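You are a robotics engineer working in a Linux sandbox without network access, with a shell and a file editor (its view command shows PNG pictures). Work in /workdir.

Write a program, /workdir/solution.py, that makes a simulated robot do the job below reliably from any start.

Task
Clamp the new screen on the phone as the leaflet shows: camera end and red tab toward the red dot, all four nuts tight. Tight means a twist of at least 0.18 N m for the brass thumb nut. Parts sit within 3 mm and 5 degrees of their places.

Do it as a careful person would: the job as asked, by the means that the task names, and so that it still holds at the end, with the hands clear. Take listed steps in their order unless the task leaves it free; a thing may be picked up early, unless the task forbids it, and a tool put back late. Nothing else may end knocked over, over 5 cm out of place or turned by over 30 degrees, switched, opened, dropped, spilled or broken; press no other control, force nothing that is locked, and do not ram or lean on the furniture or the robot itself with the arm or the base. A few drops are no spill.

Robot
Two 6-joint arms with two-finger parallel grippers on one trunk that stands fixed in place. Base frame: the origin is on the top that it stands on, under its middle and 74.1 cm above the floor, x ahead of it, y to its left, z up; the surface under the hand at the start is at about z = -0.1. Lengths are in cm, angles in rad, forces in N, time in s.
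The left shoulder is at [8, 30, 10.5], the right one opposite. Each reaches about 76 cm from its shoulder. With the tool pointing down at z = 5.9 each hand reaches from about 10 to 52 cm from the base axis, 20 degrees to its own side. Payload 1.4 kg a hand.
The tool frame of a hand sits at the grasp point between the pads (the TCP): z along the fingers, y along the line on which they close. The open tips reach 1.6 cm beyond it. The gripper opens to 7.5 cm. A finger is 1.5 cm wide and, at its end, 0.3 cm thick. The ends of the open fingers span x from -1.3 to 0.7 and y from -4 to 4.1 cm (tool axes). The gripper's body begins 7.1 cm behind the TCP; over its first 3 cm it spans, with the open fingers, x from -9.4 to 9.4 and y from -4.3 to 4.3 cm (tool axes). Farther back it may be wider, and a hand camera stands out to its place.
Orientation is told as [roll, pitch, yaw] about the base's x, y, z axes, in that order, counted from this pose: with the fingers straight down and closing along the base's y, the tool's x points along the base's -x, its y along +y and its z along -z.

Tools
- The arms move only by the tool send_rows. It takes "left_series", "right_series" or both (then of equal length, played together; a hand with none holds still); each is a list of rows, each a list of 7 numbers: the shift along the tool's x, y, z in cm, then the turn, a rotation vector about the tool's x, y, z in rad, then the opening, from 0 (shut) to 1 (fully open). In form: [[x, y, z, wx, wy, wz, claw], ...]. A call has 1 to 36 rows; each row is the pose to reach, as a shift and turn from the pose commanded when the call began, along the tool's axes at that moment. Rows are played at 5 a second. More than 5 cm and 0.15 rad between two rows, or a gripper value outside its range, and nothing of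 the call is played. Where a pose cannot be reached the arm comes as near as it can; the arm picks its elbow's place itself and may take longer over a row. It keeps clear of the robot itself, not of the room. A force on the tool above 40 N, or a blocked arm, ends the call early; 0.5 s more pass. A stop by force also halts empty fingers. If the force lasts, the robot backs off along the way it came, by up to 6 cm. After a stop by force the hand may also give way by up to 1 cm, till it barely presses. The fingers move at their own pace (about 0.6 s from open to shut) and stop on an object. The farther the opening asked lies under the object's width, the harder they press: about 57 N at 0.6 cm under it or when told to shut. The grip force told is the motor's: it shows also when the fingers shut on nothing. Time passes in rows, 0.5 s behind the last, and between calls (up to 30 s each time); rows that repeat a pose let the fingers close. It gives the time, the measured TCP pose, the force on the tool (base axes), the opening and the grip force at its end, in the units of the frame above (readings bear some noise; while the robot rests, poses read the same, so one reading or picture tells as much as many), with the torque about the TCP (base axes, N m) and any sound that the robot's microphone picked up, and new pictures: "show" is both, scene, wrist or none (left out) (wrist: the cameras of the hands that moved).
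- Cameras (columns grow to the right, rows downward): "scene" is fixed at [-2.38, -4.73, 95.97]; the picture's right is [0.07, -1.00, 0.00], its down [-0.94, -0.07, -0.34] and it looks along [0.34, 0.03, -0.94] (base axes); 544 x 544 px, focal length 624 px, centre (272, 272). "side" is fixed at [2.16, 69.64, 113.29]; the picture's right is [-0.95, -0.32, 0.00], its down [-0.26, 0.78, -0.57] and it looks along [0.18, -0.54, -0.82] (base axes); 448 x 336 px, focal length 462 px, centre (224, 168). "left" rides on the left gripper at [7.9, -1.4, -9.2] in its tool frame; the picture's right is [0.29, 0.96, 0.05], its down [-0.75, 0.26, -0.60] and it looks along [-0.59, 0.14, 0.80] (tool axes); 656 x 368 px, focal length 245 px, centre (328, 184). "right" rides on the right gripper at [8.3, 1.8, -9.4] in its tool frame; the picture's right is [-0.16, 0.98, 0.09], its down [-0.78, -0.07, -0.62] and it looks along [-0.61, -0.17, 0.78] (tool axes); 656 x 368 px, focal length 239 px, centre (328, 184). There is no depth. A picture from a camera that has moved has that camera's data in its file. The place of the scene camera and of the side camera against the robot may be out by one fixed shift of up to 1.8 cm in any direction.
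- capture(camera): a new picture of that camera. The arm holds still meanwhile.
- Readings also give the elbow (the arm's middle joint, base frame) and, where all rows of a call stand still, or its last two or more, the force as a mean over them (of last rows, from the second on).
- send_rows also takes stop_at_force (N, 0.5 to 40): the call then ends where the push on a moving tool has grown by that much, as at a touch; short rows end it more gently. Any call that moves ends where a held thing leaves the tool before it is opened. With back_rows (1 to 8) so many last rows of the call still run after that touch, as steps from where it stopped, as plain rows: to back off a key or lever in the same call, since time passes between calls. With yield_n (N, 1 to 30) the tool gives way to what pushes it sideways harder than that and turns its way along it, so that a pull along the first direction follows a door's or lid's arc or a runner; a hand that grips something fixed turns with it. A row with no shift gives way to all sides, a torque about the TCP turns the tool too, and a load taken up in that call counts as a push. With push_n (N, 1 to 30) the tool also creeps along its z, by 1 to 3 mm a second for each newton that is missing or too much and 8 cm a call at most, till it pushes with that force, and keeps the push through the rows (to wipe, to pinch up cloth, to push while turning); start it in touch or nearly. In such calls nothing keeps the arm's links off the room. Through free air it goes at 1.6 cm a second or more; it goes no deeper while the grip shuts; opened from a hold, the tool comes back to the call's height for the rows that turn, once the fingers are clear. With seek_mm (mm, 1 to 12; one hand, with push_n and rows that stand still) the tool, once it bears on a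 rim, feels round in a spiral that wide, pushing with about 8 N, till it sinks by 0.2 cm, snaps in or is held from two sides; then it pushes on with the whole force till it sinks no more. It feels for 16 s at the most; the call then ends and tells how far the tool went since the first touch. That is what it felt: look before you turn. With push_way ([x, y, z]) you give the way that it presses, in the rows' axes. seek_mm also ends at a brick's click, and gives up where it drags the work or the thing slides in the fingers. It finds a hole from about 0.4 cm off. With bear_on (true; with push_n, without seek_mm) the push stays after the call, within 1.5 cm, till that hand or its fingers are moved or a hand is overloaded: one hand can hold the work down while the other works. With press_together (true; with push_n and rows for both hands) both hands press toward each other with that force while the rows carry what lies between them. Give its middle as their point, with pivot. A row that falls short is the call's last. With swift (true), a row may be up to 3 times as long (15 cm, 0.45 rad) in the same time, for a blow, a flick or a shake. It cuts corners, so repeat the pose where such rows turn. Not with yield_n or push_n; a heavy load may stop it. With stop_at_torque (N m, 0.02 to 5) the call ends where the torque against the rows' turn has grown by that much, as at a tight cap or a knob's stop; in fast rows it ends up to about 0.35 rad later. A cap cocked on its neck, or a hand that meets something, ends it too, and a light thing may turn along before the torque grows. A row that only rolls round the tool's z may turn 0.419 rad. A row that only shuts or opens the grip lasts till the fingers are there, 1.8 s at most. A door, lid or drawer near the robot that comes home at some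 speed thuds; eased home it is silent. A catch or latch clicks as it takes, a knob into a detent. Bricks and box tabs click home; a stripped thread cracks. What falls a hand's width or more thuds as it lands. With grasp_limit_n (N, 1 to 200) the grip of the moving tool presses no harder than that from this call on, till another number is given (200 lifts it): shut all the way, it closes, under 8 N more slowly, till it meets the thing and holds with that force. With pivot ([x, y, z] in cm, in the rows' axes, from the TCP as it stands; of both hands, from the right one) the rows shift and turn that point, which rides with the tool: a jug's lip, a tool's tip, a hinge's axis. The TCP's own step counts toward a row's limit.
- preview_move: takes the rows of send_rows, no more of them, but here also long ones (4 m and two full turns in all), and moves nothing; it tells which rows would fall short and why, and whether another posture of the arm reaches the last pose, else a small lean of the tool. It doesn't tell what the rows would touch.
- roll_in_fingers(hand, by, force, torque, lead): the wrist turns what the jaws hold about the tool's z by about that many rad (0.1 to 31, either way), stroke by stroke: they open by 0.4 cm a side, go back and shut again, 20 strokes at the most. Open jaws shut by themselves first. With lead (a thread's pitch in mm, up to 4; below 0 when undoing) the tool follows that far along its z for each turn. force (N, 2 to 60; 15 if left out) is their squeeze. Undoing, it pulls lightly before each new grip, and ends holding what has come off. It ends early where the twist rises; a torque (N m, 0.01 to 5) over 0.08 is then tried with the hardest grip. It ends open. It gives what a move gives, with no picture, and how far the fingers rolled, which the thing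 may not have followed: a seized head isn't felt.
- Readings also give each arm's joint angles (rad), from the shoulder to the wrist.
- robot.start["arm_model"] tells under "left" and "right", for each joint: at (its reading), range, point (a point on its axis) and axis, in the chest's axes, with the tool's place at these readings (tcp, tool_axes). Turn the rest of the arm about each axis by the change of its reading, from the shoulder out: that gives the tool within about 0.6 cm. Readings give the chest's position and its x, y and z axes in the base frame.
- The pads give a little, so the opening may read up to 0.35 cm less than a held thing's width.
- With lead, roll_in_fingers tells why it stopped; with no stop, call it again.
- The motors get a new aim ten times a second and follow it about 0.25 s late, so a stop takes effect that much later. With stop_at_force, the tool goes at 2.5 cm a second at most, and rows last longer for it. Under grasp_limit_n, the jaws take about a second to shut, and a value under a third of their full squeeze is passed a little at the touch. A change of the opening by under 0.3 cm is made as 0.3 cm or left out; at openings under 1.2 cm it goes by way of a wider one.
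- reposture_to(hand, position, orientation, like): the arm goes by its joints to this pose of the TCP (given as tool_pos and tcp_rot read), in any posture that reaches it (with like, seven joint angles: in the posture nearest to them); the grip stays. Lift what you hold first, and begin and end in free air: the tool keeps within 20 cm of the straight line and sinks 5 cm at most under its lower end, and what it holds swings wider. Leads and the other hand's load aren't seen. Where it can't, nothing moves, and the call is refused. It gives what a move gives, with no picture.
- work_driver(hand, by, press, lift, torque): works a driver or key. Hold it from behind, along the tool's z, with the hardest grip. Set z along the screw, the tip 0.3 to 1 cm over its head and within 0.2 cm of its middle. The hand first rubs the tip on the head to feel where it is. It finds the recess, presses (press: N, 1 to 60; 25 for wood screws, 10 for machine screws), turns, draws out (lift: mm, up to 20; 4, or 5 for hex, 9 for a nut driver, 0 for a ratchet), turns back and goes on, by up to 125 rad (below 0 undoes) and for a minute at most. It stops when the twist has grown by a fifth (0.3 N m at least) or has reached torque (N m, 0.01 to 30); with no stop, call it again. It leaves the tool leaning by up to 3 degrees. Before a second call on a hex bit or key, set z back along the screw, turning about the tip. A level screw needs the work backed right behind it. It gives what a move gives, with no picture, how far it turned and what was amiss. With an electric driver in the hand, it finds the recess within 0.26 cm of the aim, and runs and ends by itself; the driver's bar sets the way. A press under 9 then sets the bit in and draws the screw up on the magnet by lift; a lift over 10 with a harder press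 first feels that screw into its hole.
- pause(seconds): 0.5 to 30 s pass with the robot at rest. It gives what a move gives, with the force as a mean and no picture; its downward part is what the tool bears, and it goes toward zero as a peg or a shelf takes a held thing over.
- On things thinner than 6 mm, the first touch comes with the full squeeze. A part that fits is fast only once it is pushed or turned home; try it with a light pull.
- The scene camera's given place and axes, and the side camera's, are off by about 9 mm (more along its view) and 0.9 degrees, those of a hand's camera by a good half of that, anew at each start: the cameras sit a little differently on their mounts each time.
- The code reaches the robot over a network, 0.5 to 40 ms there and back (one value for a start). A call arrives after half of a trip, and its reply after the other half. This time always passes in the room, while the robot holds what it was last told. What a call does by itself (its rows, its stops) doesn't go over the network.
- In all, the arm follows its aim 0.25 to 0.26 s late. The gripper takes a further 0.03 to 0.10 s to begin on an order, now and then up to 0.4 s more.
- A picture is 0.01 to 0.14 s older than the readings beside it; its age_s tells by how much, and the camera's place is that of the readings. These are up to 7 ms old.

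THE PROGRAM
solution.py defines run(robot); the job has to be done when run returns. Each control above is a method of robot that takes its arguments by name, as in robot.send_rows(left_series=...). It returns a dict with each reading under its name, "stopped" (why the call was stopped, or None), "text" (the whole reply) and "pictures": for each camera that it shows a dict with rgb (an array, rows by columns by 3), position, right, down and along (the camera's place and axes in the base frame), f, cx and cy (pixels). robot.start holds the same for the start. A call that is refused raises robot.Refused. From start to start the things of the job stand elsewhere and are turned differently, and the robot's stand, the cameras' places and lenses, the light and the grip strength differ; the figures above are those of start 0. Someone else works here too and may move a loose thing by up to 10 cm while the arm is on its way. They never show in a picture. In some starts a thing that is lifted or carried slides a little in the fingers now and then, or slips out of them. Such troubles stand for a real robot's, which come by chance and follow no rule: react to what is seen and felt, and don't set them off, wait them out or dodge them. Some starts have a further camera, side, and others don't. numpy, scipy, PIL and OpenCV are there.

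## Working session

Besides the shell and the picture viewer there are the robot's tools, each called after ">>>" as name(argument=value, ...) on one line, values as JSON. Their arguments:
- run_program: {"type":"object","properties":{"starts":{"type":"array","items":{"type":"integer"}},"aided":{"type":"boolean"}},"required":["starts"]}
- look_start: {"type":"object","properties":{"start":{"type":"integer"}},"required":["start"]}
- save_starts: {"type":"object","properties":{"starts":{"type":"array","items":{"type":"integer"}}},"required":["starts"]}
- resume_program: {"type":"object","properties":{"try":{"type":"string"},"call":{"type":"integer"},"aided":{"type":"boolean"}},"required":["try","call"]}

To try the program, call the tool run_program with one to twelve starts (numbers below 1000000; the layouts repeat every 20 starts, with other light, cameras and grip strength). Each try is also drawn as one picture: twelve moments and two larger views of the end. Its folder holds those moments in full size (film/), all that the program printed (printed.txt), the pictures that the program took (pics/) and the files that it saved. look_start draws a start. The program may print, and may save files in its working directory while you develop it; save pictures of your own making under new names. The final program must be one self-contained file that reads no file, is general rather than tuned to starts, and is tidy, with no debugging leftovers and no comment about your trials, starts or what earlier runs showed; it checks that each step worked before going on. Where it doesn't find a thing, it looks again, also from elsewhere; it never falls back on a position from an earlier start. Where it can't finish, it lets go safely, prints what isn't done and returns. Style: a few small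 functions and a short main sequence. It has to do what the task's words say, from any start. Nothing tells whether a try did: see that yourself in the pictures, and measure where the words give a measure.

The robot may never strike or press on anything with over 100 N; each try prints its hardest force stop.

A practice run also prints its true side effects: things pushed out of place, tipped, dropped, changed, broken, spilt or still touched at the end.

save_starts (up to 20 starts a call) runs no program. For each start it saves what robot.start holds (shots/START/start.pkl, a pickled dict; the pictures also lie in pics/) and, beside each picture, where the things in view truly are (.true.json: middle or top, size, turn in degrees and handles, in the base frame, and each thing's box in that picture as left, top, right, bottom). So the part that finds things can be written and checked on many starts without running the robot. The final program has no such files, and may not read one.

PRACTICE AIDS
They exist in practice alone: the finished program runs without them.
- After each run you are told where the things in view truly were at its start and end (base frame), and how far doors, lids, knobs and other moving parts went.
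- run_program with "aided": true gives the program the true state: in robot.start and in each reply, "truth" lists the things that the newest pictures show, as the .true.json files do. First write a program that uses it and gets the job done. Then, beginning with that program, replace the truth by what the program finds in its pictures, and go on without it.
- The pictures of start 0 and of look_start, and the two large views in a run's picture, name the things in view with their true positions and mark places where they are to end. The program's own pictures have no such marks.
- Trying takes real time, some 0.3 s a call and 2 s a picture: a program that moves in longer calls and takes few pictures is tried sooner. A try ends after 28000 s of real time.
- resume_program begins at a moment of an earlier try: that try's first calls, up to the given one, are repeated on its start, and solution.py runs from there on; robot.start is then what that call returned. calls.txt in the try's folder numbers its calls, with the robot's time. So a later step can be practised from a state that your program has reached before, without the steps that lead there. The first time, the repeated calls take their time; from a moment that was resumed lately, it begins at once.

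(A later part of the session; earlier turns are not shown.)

```bash
cd /workdir && cat src/70_handling.py
```

```text
# ---------------------------------------------------------------- taking parts and putting them in

Load = namedtuple("Load", "kind pose origin")           # a held part, its pose in the tool's frame, and where it lay
SHIFTS = [np.array([x, y, 0]) for x, y in ((0, 0), (1, 0), (-1, 0), (0, 1), (0, -1), (1, 1), (-1, -1), (1, -1), (-1, 1))]


def fit_loose(photo, kind, guess, scale, span):
    doubt = [1, 1, 0.4, 0.02, 0.02, 0.35 if kind.ways else 0.001] if kind.small else [1, 1, 1, 0.02, 0.02, 0.1]
    fit = photo.search(kind.solids, guess, scale, doubt, span)
    if not kind.small and fit.share < 0.85:     # glare or a neighbour's edge may have misled the search
        others = [photo.fit(kind.solids, fit.pose @ frame([x, 0, z]), scale, [1, 1, 1, 0.04, 0.04, 0.1])
                  for x in (-1.4, -0.7, 0, 0.7, 1.4) for z in (-0.6, 0, 0.6)]
        fit = max(fit, *others, key=lambda fit: fit.share)
    if not kind.small and fit.share < 0.75:     # it may lean on something
        leaning = [photo.fit(kind.solids, pose, scale, [2, 2, 2, 0.3, 0.3, 0.2], reaches=(30, 20, 14, 10, 8, 5, 3, 2, 2))
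                   for pose in (fit.pose, guess, raised(guess, 2))]
        fit = max(fit, *leaning, key=lambda fit: fit.share)
    return fit


def see_part(room, arm, kind, guess, span):
    """The pose of a loose part, up to span from the guess."""
    photo, scale, fits = arm.look(), room.survey.scale, {}
    if not kind.ways and fit_loose(photo, kind, guess, scale, span).share < kind.match:
        score, pose = room.sight(photo, kind, guess[:2, 3], 2 * span)[0]
        guess = frame((pose - guess)[:3, 3]) @ guess if score > kind.sure else guess
    for state in states(kind):
        start = guess if state is kind or not state.ways else sweep(photo, state, guess[:3, 3], 3, scale)[0][1]
        fits[state] = fit_loose(photo, state, start, scale, span)
    state = max(fits, key=lambda state: fits[state].share * fits[state].count ** 2)
    fit = fits[state]
    room.sightings[kind].pop(0)
    room.measured = {}
    trace("  see", kind.name, fit.share, fit.count, [round(float(f.share), 2) for f in fits.values()], difference(guess, fit.pose) * MM, near(kind, guess))  #DEV
    if fit.share < state.match:
        raise Trouble(f"the {kind.name} is not where it was")
    room.measured[state] = levelled(fit.pose) if kind.small else fit.pose
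    room.sightings[state].insert(0, (1, room.measured[state]))
    if state is not kind:
        raise Trouble(f"the {kind.name} lies on another face")
    return room.measured[kind]


def see_load(room, arm, photo):
    """Measure how the part sits in the fingers, and mask it in the picture."""
    kind, scale = arm.load.kind, room.survey.scale
    doubt = [0.1, 0.1, 0.002, 0.005, 0.005, 0.001] if kind.small else [0.4, 0.3, 0.3, 0.04, 0.04, 0.1]
    fit = photo.fit(kind.solids, arm.pose() @ arm.load.pose, scale, doubt, reaches=(5, 3, 2, 2))
    if not kind.small and fit.share < 0.6:
        fit = fit_loose(photo, kind, arm.pose() @ arm.load.pose, scale, 1.5)
    trace("  held", fit.share, fit.count, difference(arm.pose() @ arm.load.pose, fit.pose) * MM, arm.width / scale, near(kind, fit.pose))  #DEV
    if abs(arm.width - kind.width * scale) > 0.4 or not kind.small and fit.share < 0.4:
        raise Trouble(f"the {kind.name} is not held well")
    arm.load = arm.load._replace(pose=inv(arm.pose()) @ fit.pose)
    photo.cover(fit.pose, [solid.vertices() * scale for solid in kind.bulk])


def touch_bench(room, hold, kind, pose):
    """A small part's distance does not show well, so feel for the bench beside it. Tell the part's pose."""
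    arm, scale = hold.arm, room.survey.scale
    ray = pose[:3, 3] + kind.height * scale * UP - (arm.pose() @ arm.mount)[:3, 3]
    arm.creep(raised(pose @ hold.grip, 1 - kind.tips * scale))
    arm.lower(raised(pose @ hold.grip, -1.2 - kind.tips * scale))
    trace("  bench", arm.tip_height() - pose[2, 3], arm.tip_height() - room.survey.bench)  #DEV
    if abs(arm.tip_height() - pose[2, 3]) < 0.9:      # or else a finger stands on something other than the part does
        pose = frame(ray * (arm.tip_height() - pose[2, 3]) / ray[2]) @ pose
    doubt = [0.3, 0.3, 0.001] if hold.lean < 0.3 else [0.03, 0.3, 0.3]
    return levelled(arm.look().fit(kind.solids, pose, scale, doubt + [0.001] * 3, reaches=(5, 3, 2, 2)).pose)


def draw_off(room, arm, kind, pose):
    """With the fingertips on top of it, slide a flat part away from what leaves no room for a finger beside it."""
    rim = apply(pose, kind.bulk[0].marks * room.survey.scale) - 9 * UP
    way = max((turned[:3, 0] for turned in turns(levelled(pose), 8)),
              key=lambda way: np.minimum(room.gaps(rim + 3 * way, [pose]), 3).sum())
    tool = frame(pose[:3, 3] + way - apply(arm.pose(), 1.6 * UP)) @ arm.pose()
    arm.move(raised(arm.pose(), 2), pace=1)
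    arm.grip(2, 50, 4)
    arm.settle(raised(tool, 2.5))
    arm.lower(raised(tool, -1.5))
    arm.move(frame(3.5 * way - 0.8 * UP) @ arm.pose(), pace=0.5)
    arm.move(raised(arm.pose(), 4), pace=1)


def grasp(room, arm, kind, pose, grip):
    """Shut the fingers on a part, feeling lower if they pass over the thin screen. Tell its pose in the tool's frame."""
    for lower in (0, 0.33, 0.66, 1) if kind is SCREEN else (0,):
        arm.settle(raised(pose @ grip, -lower))
        trace("  down", lower, difference(arm.pose(), pose @ grip) * MM)  #DEV
        if kind in FLAT and (arm.pose() - pose @ grip)[2, 3] > 0.7 and pose[2, 3] < room.survey.bench + 1.1:
            draw_off(room, arm, kind, pose)
            raise Trouble(f"there was no room for a finger beside the {kind.name}")
        arm.check_free()
        arm.grip(0, kind.force, 6)
        if abs(arm.width - kind.width * room.survey.scale) < 0.5:
            held = inv(arm.pose()) @ raised(pose, -lower)
            held[1, 3] = 0
            return held
        arm.grip(opening(room, kind), rows=4)
    raise Trouble(f"the fingers miss the {kind.name}")


def pick(room, kind, move):
    arm, grip, width = move.hold.arm, move.hold.grip, opening(room, kind)
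    top, arm.claw = (kind.height - kind.tips) * room.survey.scale / np.cos(move.hold.lean), width / 7.5
    travel(room, arm, backed(move.start @ grip, top + 3))
    pose = see_part(room, arm, kind, move.start, 2.5)
    if room.strain(arm, pose @ grip, width) > room.strain(arm, move.start @ grip, width) + 8:
        raise Trouble(f"the {kind.name} needs another grip")
    arm.creep(backed(pose @ grip, top + 1 + max(move.hold.lean, 0)))
    pose = see_part(room, arm, kind, pose, 0.6)
    if kind.small:
        pose = touch_bench(room, move.hold, kind, pose)
        arm.creep(raised(pose @ grip, 0.15))
    elif kind is SCREEN and apart(pose, room.survey.base) < 2.5:     # leave the phone under it alone
        grip = raised(grip, 0.15)
    held = grasp(room, arm, kind, pose, grip)
    arm.load = Load(kind, held, room.sightings[kind].pop(0)[1])


def lift(room, arm):
    arm.move(raised(arm.pose(), 1), backed(raised(arm.pose(), 1), 2.2), pace=1)
    see_load(room, arm, arm.look())
    room.measured = {}


def let_go(arm):
    """Open the fingers a little and draw them up. Tell where the part was."""
    tool, load, arm.load = arm.pose(), arm.load, None
    arm.grip(arm.width + (1.6 if load.kind is NUT else 1), rows=3)
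    arm.move(raised(arm.pose(), 4), pace=1)
    return tool @ load.pose


def lay_down(room, arm, pose):
    kind, tool = arm.load.kind, pose @ inv(arm.load.pose)
    travel(room, arm, raised(tool, 1.8))
    arm.lower(raised(tool, -1))
    trace("  laid", (arm.pose() - tool)[2, 3])  #DEV
    pose = let_go(arm)
    if kind.righted and tilt(pose) > 1:
        middle = apply(pose, kind.height / 2 * UP)
        kind, pose = kind.righted, frame([*middle[:2], room.survey.bench], heading(pose) * UP)
    room.sightings[kind].insert(0, (1, levelled(pose)))


def put_aside(room, arm):
    """Lay the load back where it lay, or on a bare spot if that was on or close beside another thing."""
    kind, held, spot = arm.load
    if room.gaps(np.array([[*spot[:2, 3], -9]]))[0] < 5 * kind.small:
        spots = sorted(bare_spots(room, kind, spot), key=lambda other: apart(other, spot)) + [spot]
        spot = cheapest((best_turn(room, kind, Hold(arm, 0, 0, inv(held)), other) for other in spots), 2)[1]
    lay_down(room, arm, spot)


def aim_at_seat(room, arm, seat):
    """The pose of the tool that brings its load to the entry above a seat, which is a pose in the base's frame."""
    photo, kind = arm.look(), arm.load.kind
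    see_load(room, arm, photo)
    place = (room.survey.base if kind is PLATE else see_base(room, arm, photo)) @ seat      # the plate hides the base
    if not kind.ways:
        place = place @ frame(turn=heading(inv(place) @ arm.pose() @ arm.load.pose) * UP)
    trace("  off", difference(place, arm.pose() @ arm.load.pose) * MM)  #DEV
    return place @ frame(kind.entry * room.survey.scale * UP) @ inv(arm.load.pose)


def shake_down(arm):
    """Loose a sleeve that has caught where its stud's thread ends, and sway it until the fingers close on nothing."""
    tool, width = arm.pose(), arm.width
    for turn in (0, 0.4, -0.4, 0.2, -0.2, 0):
        arm.grip(width + 0.8, rows=3)
        arm.grip(0.9, rows=4)
        trace("  SHAKE", arm.width, width)  #DEV
        if arm.width < width - 0.15:
            break
        arm.grip(width + 0.8, rows=3)
        for aside in (0.7, -0.7, 0):
            arm.creep(tool @ frame(turn=turn * UP) @ frame([0, aside, 0]))


def sink(room, arm, entry, seat):
    """Lower the load from the entry. Tell whether it went in."""
    kind = arm.load.kind
    depth = kind.entry * room.survey.scale - kind.release
    target = raised(entry, -depth)
    target[:2, 3] = arm.pose()[:2, 3]
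    gap = arm.lower(target)
    trace("  sink", gap, depth)  #DEV
    if kind is SLEEVE and 0.25 < gap < depth - 0.8:
        shake_down(arm)
    if kind in (PHONE, SCREEN):         # one end may have stayed on a guide
        place = aim_at_seat(room, arm, seat) @ arm.load.pose
        lie = inv(place) @ arm.pose() @ arm.load.pose
        trace("  LIE", kind.name, lie[2, 3], 6 * tilt(lie))  #DEV
        return lie[2, 3] + 6 * tilt(lie) < -0.3 * kind.entry
    return gap < max(0.6, depth - 0.8)


def put_in(room, arm, move):
    kind, seat = arm.load.kind, inv(room.survey.base) @ move.end
    seat[:3, 3] = np.multiply(move.seat, room.survey.scale)
    if kind.ways:
        seat = frame(seat[:3, 3], np.round(heading(seat) / np.pi) * np.pi * UP)
    if kind is SCREEN and norm(difference(room.survey.base @ seat, arm.load.origin) * [0.5, 0.5, 1, 6, 6, 3]) < 0.35:
        return let_go(arm)              # it has slipped right into its seat, and the phone might come up with it
    lift(room, arm)
    hover = raised(room.survey.base @ seat, kind.entry * room.survey.scale + (2.4 if kind is PLATE else 1.6)) @ inv(arm.load.pose)
    travel(room, arm, hover)
    unsure, room.unsure = room.unsure, move if kind.small else None
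    for shift in SHIFTS[:{PLATE: 9, NUT: 1}.get(kind, 4)]:
        arm.poise(aim_at_seat(room, arm, seat), 0.7)
        entry = aim_at_seat(room, arm, seat) @ frame(0.17 * shift)
        arm.trim(entry, arm.load.pose[:3, 3], not kind.ways)
        arm.dip((arm.pose() - entry)[2, 3] + 0.35)
        trace("  DIP", difference(entry @ arm.load.pose, arm.pose() @ arm.load.pose) * MM)  #DEV
        if start_thread(room, arm, move.seat) if kind is NUT else sink(room, arm, entry, seat):
            return let_go(arm)
        arm.move(raised(arm.pose(), 1), hover, pace=1)
    room.unsure = unsure
    raise Trouble(f"the {kind.name} does not go in")


def is_seated(room, arm, kind, seat, released):
    """Look whether a part lies in its seat; if it still lies where it was released, it counts as loose again."""
    photo, scale = arm.look(), room.survey.scale
    place = see_base(room, arm, photo) @ frame(np.multiply(seat, scale))
    doubt = [0.3, 0.3, 0.2, 0.05, 0.05, 0.05] if kind.ways else [0.05, 0.05, 0.3, 0.01, 0.01, 0.001]
    fit = max(photo.fit(kind.seated, place, scale, doubt), photo.fit(kind.solids, released, scale, doubt),
              key=lambda fit: fit.share if kind is SLEEVE else fit.count)
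    trace("SEATED", kind.name, fit.share, fit.count, difference(place, fit.pose)[:3] * 10, tilt(fit.pose), near(kind, place))  #DEV
    off = max(abs((fit.pose - place)[2, 3] - 0.05), apart(place, fit.pose), 6 * tilt(fit.pose))
    shows, fits = fit.share > (0.52 if kind is SLEEVE else 0.35), off < (1.2 if kind.small else 0.3)
    if shows and not fits:
        room.sightings[kind].insert(0, (1, levelled(fit.pose)))
    room.placed = [other for other in room.placed if other != (kind, seat)] + [(kind, seat)] * bool(shows and fits)
    room.unsure = None if shows and fits else room.unsure
    return shows and fits


def has_arrived(room, kind, move):
    """After trouble at a stud, look from another side whether the part has got there all the same."""
    arm, place = move.hold.arm, room.seat_pose(move.seat)
    arm.claw = opening(room, NUT) / 7.5
    travel(room, arm, tool_at([*place[:2, 3], room.survey.base[2, 3] + 9], arm.bearing(place) + next(room.twists)))
    return is_seated(room, arm, kind, move.seat, raised(place, (2.7 if kind is SLEEVE else kind.release) * room.survey.scale))


def bring(room, kind):
    """Take a part one move toward its seat. Tell whether it has arrived."""
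    if room.unsure and has_arrived(room, kind, room.unsure):
        return True
    kind, pose = find(room, kind)
    room.mistaken.append(pose)
    move = plan(room, kind, pose)
    arm = move.hold.arm
    if kind is PLATE and move.seat:     # it will go on unseen, so survey the base from that very pose first
        for height in (6, 3):
            travel(room, arm, raised(move.end @ move.hold.grip, height))
            see_base(room, arm, arm.look())
    room.awkward.append(move.start @ move.hold.grip)
    pick(room, kind, move)
    room.awkward[-1], room.mistaken = move.end @ move.hold.grip, []
    if move.seat:
        released = put_in(room, arm, move)
        room.placed += [] if kind.small else [(kind, move.seat)]
        if not is_seated(room, arm, kind, move.seat, released):
            raise Trouble(f"the {kind.name} does not lie in its seat")
    else:
        lift(room, arm)
        lay_down(room, arm, move.end)
    room.awkward.pop()
    return bool(move.seat)
```

```bash
cd /workdir && cat src/10_geometry.py src/20_shapes.py src/25_parts.py src/30_vision.py
```

```text
"""Clamp the new screen on the phone: phone, screen, pad, sleeves, plate, nuts.

Lengths are in cm and angles in rad; a pose is a 4 x 4 matrix.
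"""
import re
from collections import defaultdict, namedtuple
from contextlib import suppress
from functools import cache
from itertools import cycle, groupby, product

import cv2
import numpy as np
from numpy.linalg import inv, norm
from scipy.spatial.distance import cdist
from scipy.spatial.transform import Rotation

UP = np.array([0.0, 0.0, 1.0])
FINGERS_DOWN = np.diag([-1.0, 1.0, -1.0, 1.0])
CORNERS = ((1, 1), (-1, 1), (-1, -1), (1, -1))


class Trouble(Exception):
    """A step did not work."""


# ---------------------------------------------------------------- poses

def frame(shift=(0, 0, 0), turn=(0, 0, 0)):
    pose = np.eye(4)
    pose[:3, :3] = cv2.Rodrigues(np.array(turn, float))[0]
    pose[:3, 3] = shift
    return pose


def difference(a, b):
    """Shift and turn that lead from pose a to pose b, in the axes of a."""
    step = inv(a) @ b
    return np.r_[step[:3, 3], Rotation.from_matrix(step[:3, :3]).as_rotvec()]


def apply(pose, points):
    return np.asarray(points) @ pose[:3, :3].T + pose[:3, 3]


def raised(pose, height):
    return frame(height * UP) @ pose


def backed(tool, distance):
    return tool @ frame(-distance * UP)


def scaled(pose, factor):
    return frame(pose[:3, 3] * (factor - 1)) @ pose


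def heading(pose):
    return np.arctan2(pose[1, 0], pose[0, 0])


def wrapped(angle):
    return (angle + np.pi) % (2 * np.pi) - np.pi


def levelled(pose):
    return frame(pose[:3, 3], heading(pose) * UP)


def tilt(pose):
    return np.arccos(np.clip(abs(pose[2, 2]), 0, 1))


def apart(a, b):
    """Level distance between two poses."""
    return norm(a[:2, 3] - b[:2, 3])


def tool_at(point, yaw=0.0, lean=0.0):
    """Fingers down at a point; a lean tips them away from the hand's camera."""
    return frame(point, yaw * UP) @ frame(turn=(0, -lean, 0)) @ FINGERS_DOWN


def turns(pose, count):
    return [pose @ frame(turn=2 * np.pi * k / count * UP) for k in range(count)]


def cheapest(offers, enough=-np.inf):
    """Of tuples that begin with a cost: the first that is cheap enough, or else the cheapest."""
    best = (np.inf, None)
    for offer in offers:
        best = offer if offer[0] < best[0] else best
        if best[0] <= enough:
            break
    return best


# ---------------------------------------------------------------- shapes

GREEN, RED, WARM, PALE, SHADED, DARK, GLOSSY, ANY = range(8)    # how a face differs from its surroundings
LENIENCE = np.array([0, 0, 0, 0, 0.7, 0.7, 0.7, 1])             # what an edge counts for without that difference
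GLARE = np.array([0, 0, 0, 0, 0.6, 0, 0.6, 1])                  # and with the opposite one


class Solid:
    """An upright convex prism. Its outline shows as `tone`, the rim of its top as `rim`."""

    def __init__(self, ring, low, high, tone=None, rim=None):
        self.ring, self.low, self.high, self.tone, self.rim = np.array(ring, float), low, high, tone, rim
        sides = np.roll(self.ring, -1, 0) - self.ring
        lengths = norm(sides, axis=1)
        self.along = np.c_[sides / lengths[:, None], 0 * lengths]
        self.out = np.cross(self.along, UP)
        self.planes = np.vstack([self.out, UP, -UP])
        self.offsets = np.r_[(self.out[:, :2] * self.ring).sum(1), high, -low]
        counts = (lengths / 0.3).astype(int) + 1
        self.side = np.repeat(np.arange(len(counts)), counts)
        share = np.concatenate([(np.arange(n) + 0.5) / n for n in counts])
        self.marks = np.c_[self.ring[self.side] + share[:, None] * sides[self.side], 0 * share]

    def shifted(self, by):
        return Solid(self.ring + by[:2], self.low + by[2], self.high + by[2], self.tone, self.rim)

    def vertices(self):
        return np.array([[x, y, z] for x, y in self.ring for z in (self.low, self.high)])

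    def edges(self, eye):
        """Rows of point, direction, inward direction and tone for the edges that face the eye."""
        if self.tone is None:
            return np.zeros((0, 10))
        facing = (((eye[:2] - self.ring) * self.out[:, :2]).sum(1) > 0) & (self.high > self.low)
        near, along, out = facing[self.side], self.along[self.side], self.out[self.side]
        one = np.ones(len(near))
        rows = [np.c_[self.marks + self.high * UP, along, -out, self.tone * one][~near],
                np.c_[self.marks + self.low * UP, along, np.outer(one, UP), self.tone * one][near]]
        if self.rim is not None:
            rows.append(np.c_[self.marks + self.high * UP, along, -out, self.rim * one][near])
        for corner in self.ring[facing != np.roll(facing, 1)]:
            rows += [[[*corner, z, *UP, *(self.ring.mean(0) - corner), 0, self.tone]]
                     for z in np.arange(self.low + 0.15, self.high - 0.1, 0.2)]
        return np.vstack(rows)

    def probes(self):
        """Rows of point, outward step and tone round the top."""
        girth = np.ptp(self.ring, axis=0).min()
        some = np.linspace(0, len(self.marks), 4 + int(min(20, 6 * girth)), endpoint=False).astype(int)
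        return np.c_[self.marks[some] + self.high * UP, self.out[self.side[some]] * (0.18 + 0.04 * girth), 0 * some + self.tone]

    def distance(self, points):
        return (points @ self.planes.T - self.offsets)[:, :-1].max(1)

    def hides(self, eye, points):
        gap = self.offsets + np.r_[[0.12] * len(self.out), -0.02, 0] - points @ self.planes.T
        rate = (eye - points) @ self.planes.T + 1e-9
        return np.where(rate < 0, gap / rate, 0).max(1) < np.where(rate > 0, gap / rate, 1).min(1)


def box(x, y, half_x, half_y, *rest, radius=0.0):
    arc = np.linspace(0, np.pi / 2, 5 if radius else 1)
    return Solid([[x + a * (half_x - radius) + radius * np.cos(t + k * np.pi / 2),
                   y + b * (half_y - radius) + radius * np.sin(t + k * np.pi / 2)]
                  for k, (a, b) in enumerate(CORNERS) for t in arc], *rest)


def disc(x, y, radius, *rest):
    count = 16 if radius < 0.5 else 32
    arc = np.arange(count) * 2 * np.pi / count
    return Solid(np.c_[np.cos(arc), np.sin(arc)] * radius / np.cos(np.pi / count) + [x, y], *rest)


class Roller:
    """A disc that lies on its side, with its axis along x."""

    def __init__(self, x, height, radius, half, *tones):
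        self.disc, self.low, self.high = disc(0, 0, radius, -half, half, *tones), height - radius, height + radius
        self.poses = [frame([x, 0, height], [0, way * np.pi / 2, 0]) for way in (1, -1)]
        self.tone, self.probes = tones[0], box(x, 0, half, radius, 0, height, *tones).probes

    def facing(self, eye):
        return max(self.poses, key=lambda pose: apply(inv(pose), eye)[2])

    def edges(self, eye):
        pose = self.facing(eye)
        point, along, inward, tone = np.split(self.disc.edges(apply(inv(pose), eye)), [3, 6, 9], axis=1)
        return np.c_[apply(pose, point), along @ pose[:3, :3].T, inward @ pose[:3, :3].T, tone]

    def hides(self, eye, points):
        back = inv(self.facing(eye))
        return self.disc.hides(apply(back, eye), apply(back, points))


def visible_edges(solids, eye):
    rows = [solid.edges(eye) for solid in solids]
    owner = np.repeat(np.arange(len(rows)), [len(r) for r in rows])
    rows = np.vstack(rows)
    seen = np.ones(len(rows), bool)
    for k, solid in enumerate(solids):
        if solid.high > solid.low:
            seen &= (owner == k) | ~solid.hides(eye, rows[:, :3])
    return rows[seen]


class Fingers:
    """The outline of the open fingers as the hand's camera sees it, in the tool's frame."""
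    low = high = 0
    LINE = np.array([[-5.439, 0.219, -3.903], [-0.657, -0.032, 1.401], [0.673, 0.04, 1.61],
                     [0.548, 0.326, 1.262], [0.561, 0.76, -1.21], [0.557, 2.476, -5.317]])
    STRETCHES = ((0.35, 0.93, 12, (0, 1, 0)), (0.25, 0.75, 4, (0, 1, 0)), (0.45, 0.55, 3, (0, 0, -1)),
                 (0.1, 0.85, 10, (0, -1, 0)), (0.08, 0.85, 14, (0, -1, 0)))

    def __init__(self, width):
        self.half = np.array([0, width / 2, 0])

    def edges(self, eye):
        rows = np.array([[*(a + t * (b - a) + self.half), *(b - a), *inward, DARK]
                         for a, b, (*span, inward) in zip(self.LINE, self.LINE[1:], self.STRETCHES)
                         for t in np.linspace(*span)])
        return np.vstack([rows, rows * ([1, -1, 1] * 3 + [1])])

    def hulls(self):
        knee = [[-2.9, 0.1, -1.3], [0.7, 0.1, -1.3]]
        root = [[0.7, 0.3, -7], [0.7, 2.9, -6], [-7, 0.3, -7]]
        pieces = np.vstack([self.LINE[1:5], knee]), np.vstack([self.LINE[[0, 4, 5]], knee, root])
        body = np.array([[x, y, z] for x, z in ((1.2, -6.4), (-9, -6.4), (1.2, -10)) for y in (-6.5, 6.5)])
        return [(piece + self.half) * [1, side, 1] for piece in pieces for side in (-1, 1)] + [body]

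    def balls(self):
        """Rows of centre and radius for balls that fill the fingers and the gripper's body."""
        knots = [[-0.7, 1.5, -8, 1.4], [0.2, 0.4, -1.2, 0.4], [0.5, 0.15, 1.45, 0.15], [-0.5, 0.15, 1.3, 0.15], [-8, 1.5, -8, 1.4]]
        finger = np.vstack(np.linspace(knots[:-1], knots[1:], 7)) + [*self.half, 0]
        body = [[x, y, -8.5, 1.4] for x in (-8, -4.4, -0.7) for y in (-2.9, 0, 2.9)]
        return np.vstack([finger, finger * [1, -1, 1, 1], body])


# ---------------------------------------------------------------- the things, at scale 1
# A thing's origin is the middle of its underside; that of the base lies on top of its slab.
# The red dot, the phone's camera and the red tab all lie toward -x.

class Kind:
    """What a thing looks like and how it is handled.

    bulk, solids, seated: the room that it takes, the shapes whose edges show, and those that show in its seat.
    ways: in how many turns it fits its seat, or 0 if it is round.
    marks, sure, level: how many solids a sighting goes by, the score that it needs, and its height above the bench.
    match: the share of its edges that a close view has to show.
    grip: the width that the fingers close on, the height of their tips, and their force.
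    entry, release: how high above its seat it meets the guides or studs, and where it is let go.
    righted: for a part that has fallen over, what it becomes when it is tipped toward its -x.
    """

    def __init__(self, name, bulk, solids, ways, sure, level=0, seats=((0, 0, 0),), grip=(0, 0, 0),
                 entry=0, release=0, righted=None, marks=3, match=0.42, seated=None):
        self.name, self.bulk, self.solids, self.ways, self.sure, self.level = name, bulk, solids, ways, sure, level
        self.seats, (self.width, self.tips, self.force), self.entry, self.release = seats, grip, entry, release
        self.height, self.small = max(solid.high for solid in bulk), bulk[0].ring.max() < 2
        self.righted, self.match, self.seated = righted, match, seated or solids
        self.signs = [solid.probes() for solid in solids[:marks] if solid.tone is not None]
        self.yaws = np.arange(0, 2 * np.pi / ways, np.pi / 36) if ways else [0]


SLAB = 1.45
STUDS = [(a * 5.029, b * 4.623) for a, b in ((1, 1), (-1, -1), (-1, 1), (1, -1))]

BASE = Kind("base", [box(0, 0, 9.5, 6, -SLAB, 0), box(0, 0, 6.9, 3.6, 0, 2.7)],
            [box(0, 0, 9.5, 5.983, 0, 0, PALE), box(0, 0, 5.822, 2.2, 0, 0.6, GREEN), disc(-8.345, 0, 0.678, 0.04, 0.04, RED)]
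            + [box(a * 6.591, b * 2.616, 0.293, 0.994, 0, 2.116, GREEN) for a, b in CORNERS]
            + [box(a * 6.146, b * 3.317, 0.152, 0.293, 0, 2.116, GREEN) for a, b in CORNERS]
            + [disc(x, y, 0.288, 0, 4.29, ANY) for x, y in STUDS],
            ways=1, sure=0.6, level=SLAB)
STUD = Kind("stud", [disc(0, 0, 0.4, 0, 4.3)], [], ways=0, sure=1, seats=[(x, y, 0) for x, y in STUDS])
RAIL = Kind("rail", [box(0, 0, 4.5, 2.4, 0, 1.5)], [], ways=2, sure=1)      # some flat parts are laid out on one
PHONE = Kind("phone", [box(0, 0, 6.2, 2.95, 0, 0.7, radius=0.8)],
             [box(0.803, 0.824, 3.645, 1.525, 0.7, 0.7, DARK), box(-4.442, 1.232, 1, 1, 0.7, 0.7, DARK, radius=0.3),
              box(-4.442, -1.236, 1, 1, 0.7, 0.7, WARM), box(0, 0, 6.03, 2.786, 0.7, 0.7, DARK, radius=0.58),
              box(0, 0, 5.745, 2.54, 0.7, 0.7, PALE, radius=0.41)],
             ways=1, sure=0.66, level=0.75, seats=[(0, 0, 0.6)], grip=(5.9, 0.1, 20), entry=1.52, release=-0.1)
SCREEN = Kind("screen", [box(0, 0, 6.2, 2.94, 0, 0.25, radius=0.76)],
              [box(0, 0, 6.2, 2.94, 0, 0.25, GLOSSY, radius=0.76),
               Solid([[-5.987, -2.751], [-4.165, -2.751], [-5.987, -1.285]], 0.25, 0.25, RED)],
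              ways=1, sure=0.66, level=0.75, seats=[(0, 0, 1.3)], grip=(5.9, -0.15, 10), entry=0.82, release=-0.1)
PAD = Kind("pad", [box(0, 0, 6.15, 2.89, 0, 1.1, radius=0.6)], [box(0, 0, 6.15, 2.89, 0.12, 0.98, WARM, PALE, radius=0.6)],
           ways=2, sure=0.72, level=0.5, seats=[(0, 0, 1.55)], grip=(5.7, 0.25, 5), entry=0.57, release=0.25)
SLEEVE = Kind("sleeve", [disc(0, 0, 0.75, 0, 2.6)], [disc(0, 0, 0.75, 0.14, 2.6, PALE, PALE), disc(0, 0, 0.33, 2.6, 2.6, DARK)],
              ways=0, sure=0.82, match=0.62, seats=STUD.seats, grip=(1.4, 1.2, 25), entry=4.29, release=1.7,
              seated=[disc(0, 0, 0.75, 0.14, 2.6, ANY, ANY), disc(0, 0, 0.288, 2.6, 4.29)])
PLATE = Kind("plate", [box(0, 0, 7.5, 5.8, 0, 0.96), box(0, 0, 2.58, 0.69, 0.96, 3.1)],
             [box(0, 0, 7.5, 5.8, 0, 0.96, ANY, ANY), box(0, 0, 2.58, 0.69, 0.96, 3.1), box(0, 0, 2.58, 0.69, 3.1, 3.1, PALE)]
             + [disc(x, y, 0.38, 0.96, 0.96, ANY) for x, y in STUDS],
             ways=2, sure=0.8, seats=[(0, 0, 2.6)], grip=(1.4, 1.3, 50), entry=1.69)
NUT = Kind("nut", [disc(0, 0, 1.2, 0, 1.3)], [disc(0, 0, 1.18, 0.53, 1.3, WARM, ANY), disc(0, 0, 0.295, 1.3, 1.3, DARK)],
           ways=0, sure=0.78, match=0.55, seats=[(x, y, 3.56) for x, y in STUDS], grip=(2.35, 0.1, 25), entry=0.73, release=0.5)
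FLAT = (PHONE, SCREEN, PAD)
PARTS = (*FLAT, SLEEVE, PLATE, NUT)

SLEEVE_ON_SIDE = Kind("lying sleeve", [box(0, 0, 1.3, 0.75, 0, 1.5)],
                      [Roller(0, 0.75, 0.75, 1.3, SHADED, ANY)] + [Roller(x, 0.75, 0.33, 0.001, DARK) for x in (-1.3, 1.3)],
                      ways=2, sure=0.88, marks=1, match=0.48, grip=(1.4, 0.1, 25), righted=SLEEVE)
NUT_ON_RIM = Kind("nut on its rim", [box(0, 0, 0.65, 1.2, 0, 2.36)],
                  [Roller(0.265, 1.18, 1.18, 0.385, WARM, ANY), Roller(-0.385, 1.18, 0.62, 0.265, WARM)],
                  ways=1, sure=0.7, match=0.48, grip=(2.35, 0.4, 25), righted=NUT)
NUT_ON_HEAD = Kind("upturned nut", NUT.bulk, [disc(0, 0, 1.18, 0, 0.77, WARM, ANY), disc(0, 0, 0.295, 1.3, 1.3, DARK),
                                              disc(0, 0, 0.62, 0.77, 1.3, ANY)],
                   ways=0, sure=0.78, marks=2, match=0.48, grip=(2.35, 0.05, 25), righted=NUT_ON_RIM)
FALLEN = {SLEEVE: [SLEEVE_ON_SIDE], NUT: [NUT_ON_RIM, NUT_ON_HEAD]}


def states(kind):
    """All the ways in which such a part may lie, the upright one first."""
    return states(kind.righted) if kind.righted else [kind, *FALLEN.get(kind, [])]


# The leaflet is a card that leans back, away from the robot; it shows by its foot and its sides.
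LEAFLET = Kind("leaflet", [box(0, 7.5 * t, 22, 9.7 - 7.5 * t, 26 * t, 26 * t + 5.2) for t in np.arange(0, 1, 0.2)], [], ways=1, sure=0.6)
LEAFLET.signs = [np.array([[x, -9.3, 0, 0, -0.5, 0, PALE] for x in range(-18, 19, 2)]
                          + [[a * 20.2, 15 * t - 9.3, 26 * t, a * 1.2, 0, 0, PALE] for a in (-1, 1) for t in np.arange(0.05, 0.5, 0.08)])]
LEAFLET.yaws = np.arange(-2.6, -0.5, 0.03)


# ---------------------------------------------------------------- fitting shapes to pictures

Fit = namedtuple("Fit", "pose share count")     # edge points that were met: their share in the worst direction, their count


def tones(colour):
    red, green, blue = np.moveaxis(np.maximum(colour, 0), -1, 0)
    total = red + green + blue + 30
    return np.stack([(green - np.maximum(red, blue)) / total / 0.06, (red - np.maximum(green, blue)) / total / 0.1,
                     (red - blue) / total / 0.15] + 2 * [np.log(red + 20) / 0.15] + 3 * [-np.log(total) / 0.25])


class Photo:
    """A picture, the pose of its camera, and a mask of what is covered by the hand."""

    def __init__(self, picture):
        self.rgb = cv2.GaussianBlur(np.asarray(picture["rgb"], np.float32), (0, 0), 0.7)
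        self.focal, self.centre = picture["f"], np.array([picture["cx"], picture["cy"]]) - 0.5
        axes = np.transpose([picture["right"], picture["down"], picture["along"]])
        self.pose = frame(picture["position"], Rotation.from_matrix(axes).as_rotvec())
        self.covered = np.ones(self.rgb.shape[:2], np.uint8)
        self.covered[4:-4, 4:-4] = 0
        self.tones = tones(self.rgb)

    def pixels(self, points):
        return points[..., :2] / np.maximum(points[..., 2:], 0.5) * self.focal + self.centre

    def index(self, pixels):
        height, width = self.covered.shape
        return (np.clip(pixels[..., 1] + 0.5, 0, height - 1).astype(int),
                np.clip(pixels[..., 0] + 0.5, 0, width - 1).astype(int))

    def cover(self, pose, hulls):
        for points in hulls:
            hull = cv2.convexHull(self.pixels(apply(inv(self.pose) @ pose, points)).round().astype(np.int32))
            cv2.fillConvexPoly(self.covered, hull, 1)
            cv2.polylines(self.covered, [hull], True, 1, 6)

    def cover_balls(self, balls):
        centres = apply(inv(self.pose), balls[:, :3])
        for (x, y), radius in zip(self.pixels(centres), balls[:, 3] * self.focal / centres[:, 2]):
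            cv2.circle(self.covered, (int(x), int(y)), int(abs(radius)), 1, -1)

    def outline(self, solids, view):
        """Points, pixels, outward normals and tones of the solids' edges; view is their pose in the camera."""
        rows = visible_edges(solids, inv(view)[:3, 3])
        at, ahead, inside = (self.pixels(apply(view, rows[:, :3] + 0.01 * step))
                             for step in (0, rows[:, 3:6], rows[:, 6:9]))
        normal = (ahead - at)[:, ::-1] * [1, -1]
        normal *= (-np.sign(((inside - at) * normal).sum(1)) / (norm(normal, axis=1) + 1e-12))[:, None]
        return rows[:, :3], at, normal, rows[:, 9].astype(int)

    def nearest_edges(self, at, normal, tone, reach):
        """How far along each normal the picture has an edge of the right tone, and how clear it is."""
        steps = np.arange(-reach - 2.5, reach + 2.6, 0.5)
        lines, aside = at[:, None] + steps[:, None] * normal[:, None], (normal[:, ::-1] * [0.7, -0.7])[:, None]
        colour = sum(cv2.remap(self.rgb, (lines + k * aside).astype(np.float32), None, cv2.INTER_CUBIC,
                               borderMode=cv2.BORDER_REPLICATE) for k in (-1, 1)) / 2
        each = np.arange(len(at))
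        level = tones(colour)[tone, each]
        right_way = np.clip(level[:, 2:-8] - level[:, 8:-2] + LENIENCE[tone, None], GLARE[tone, None], 1)
        slope, steps = norm(colour[:, 6:-4] - colour[:, 4:-6], axis=2), steps[6:-6]
        before, here, after = slope[:, :-2], slope[:, 1:-1], slope[:, 2:]
        clear = (here >= before) * (here > after) * (here > 4) * right_way[:, 1:-1] * here / (here + 15)
        best = each, (clear * np.exp(-0.8 * (steps / reach) ** 2)).argmax(1)
        between = np.clip((after - before) / np.maximum(2 * here - before - after, 1e-3), -1, 1) / 4
        return (steps + between)[best], clear[best] * (clear[best] > 0.15)

    def slide(self, solids, view, span):
        """The view, shifted by up to span to where the tones suit the outline best."""
        points, _, normal, tone = self.outline(solids, view)
        some = np.flatnonzero(tone != ANY)
        some = some[::len(some) // 150 + 1]
        points, normal, tone = apply(view, points[some]), normal[some], tone[some]
        across = np.linspace(-span, span, 21)
        ray = points.mean(0) / norm(points.mean(0))
        shifts = np.array([[x, y, 0] + d * ray for x, y, d in product(across, across, (-1, -0.5, 0, 0.5, 1))])
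        at = self.pixels(points + shifts[:, None])
        gap = 1.5 + 0.05 * span * self.focal / points[:, 2].mean()
        inner, outer = (self.tones[(tone, *self.index(at + way * gap * normal))] for way in (-1, 1))
        score = (np.clip(inner - outer, -1, 1) * (self.covered[self.index(at)] == 0)).mean(1)
        return frame(shifts[np.argmax(score - 0.03 * norm(shifts, axis=1) / span)]) @ view

    def search(self, solids, guess, scale, doubt, span):
        """The best of several fits that begin up to span from the guess."""
        best, view = Fit(guess, 0.0, 0), scaled(inv(self.pose) @ guess, 1 / scale)
        for turn in (0, 1, -1):
            start = self.slide(solids, self.slide(solids, view @ frame(turn=turn * doubt[5] * UP), span), 0.6)
            best = max(best, self.fit(solids, guess, scale, doubt, start), key=lambda fit: fit.share)
            if best.share > 0.8:
                break
        return best

    def fit(self, solids, guess, scale, doubt, view=None, reaches=(8, 5, 3, 2, 2)):
        """The pose of the solids, near a guess that has these six standard deviations."""
        start = scaled(inv(self.pose) @ guess, 1 / scale)
        view = start if view is None else view
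        firmness = 1 / np.square(doubt)
        for reach in reaches:
            outline = self.outline(solids, view)
            seen = (self.covered[self.index(outline[1])] == 0) & (apply(view, outline[0])[:, 2] > 2)
            if seen.sum() < 10:
                return Fit(guess, 0.0, 0)
            points, at, normal, tone = (values[seen] for values in outline)
            off, clear = self.nearest_edges(at, normal, tone, reach)
            rays = apply(view, points)
            pull = (np.c_[normal, -(normal * rays[:, :2]).sum(1) / rays[:, 2]] * self.focal / rays[:, 2:]) @ view[:3, :3]
            rates, step, moved = np.c_[pull, np.cross(points, pull)], np.zeros(6), difference(start, view)
            for width in (1, 0.6, 0.35, 0.25, 0.25):
                weighted = rates.T * clear / (1 + ((off - rates @ step) / (width * reach)) ** 2) ** 2 / (0.4 * reach) ** 2
                step = np.linalg.solve(weighted @ rates + np.diag(firmness), weighted @ off - firmness * moved)
            view = view @ frame(step[:3], step[3:])
        met = (clear > 0) & (abs(off - rates @ step) < 1)
        trace_fit(self, at + (rates @ step)[:, None] * normal, met)  #DEV
        shares = np.linalg.eigvals(np.linalg.solve(normal.T @ normal + np.eye(2), normal[met].T @ normal[met]))
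        return Fit(self.pose @ scaled(view, scale), shares.real.min(), met.sum())
```

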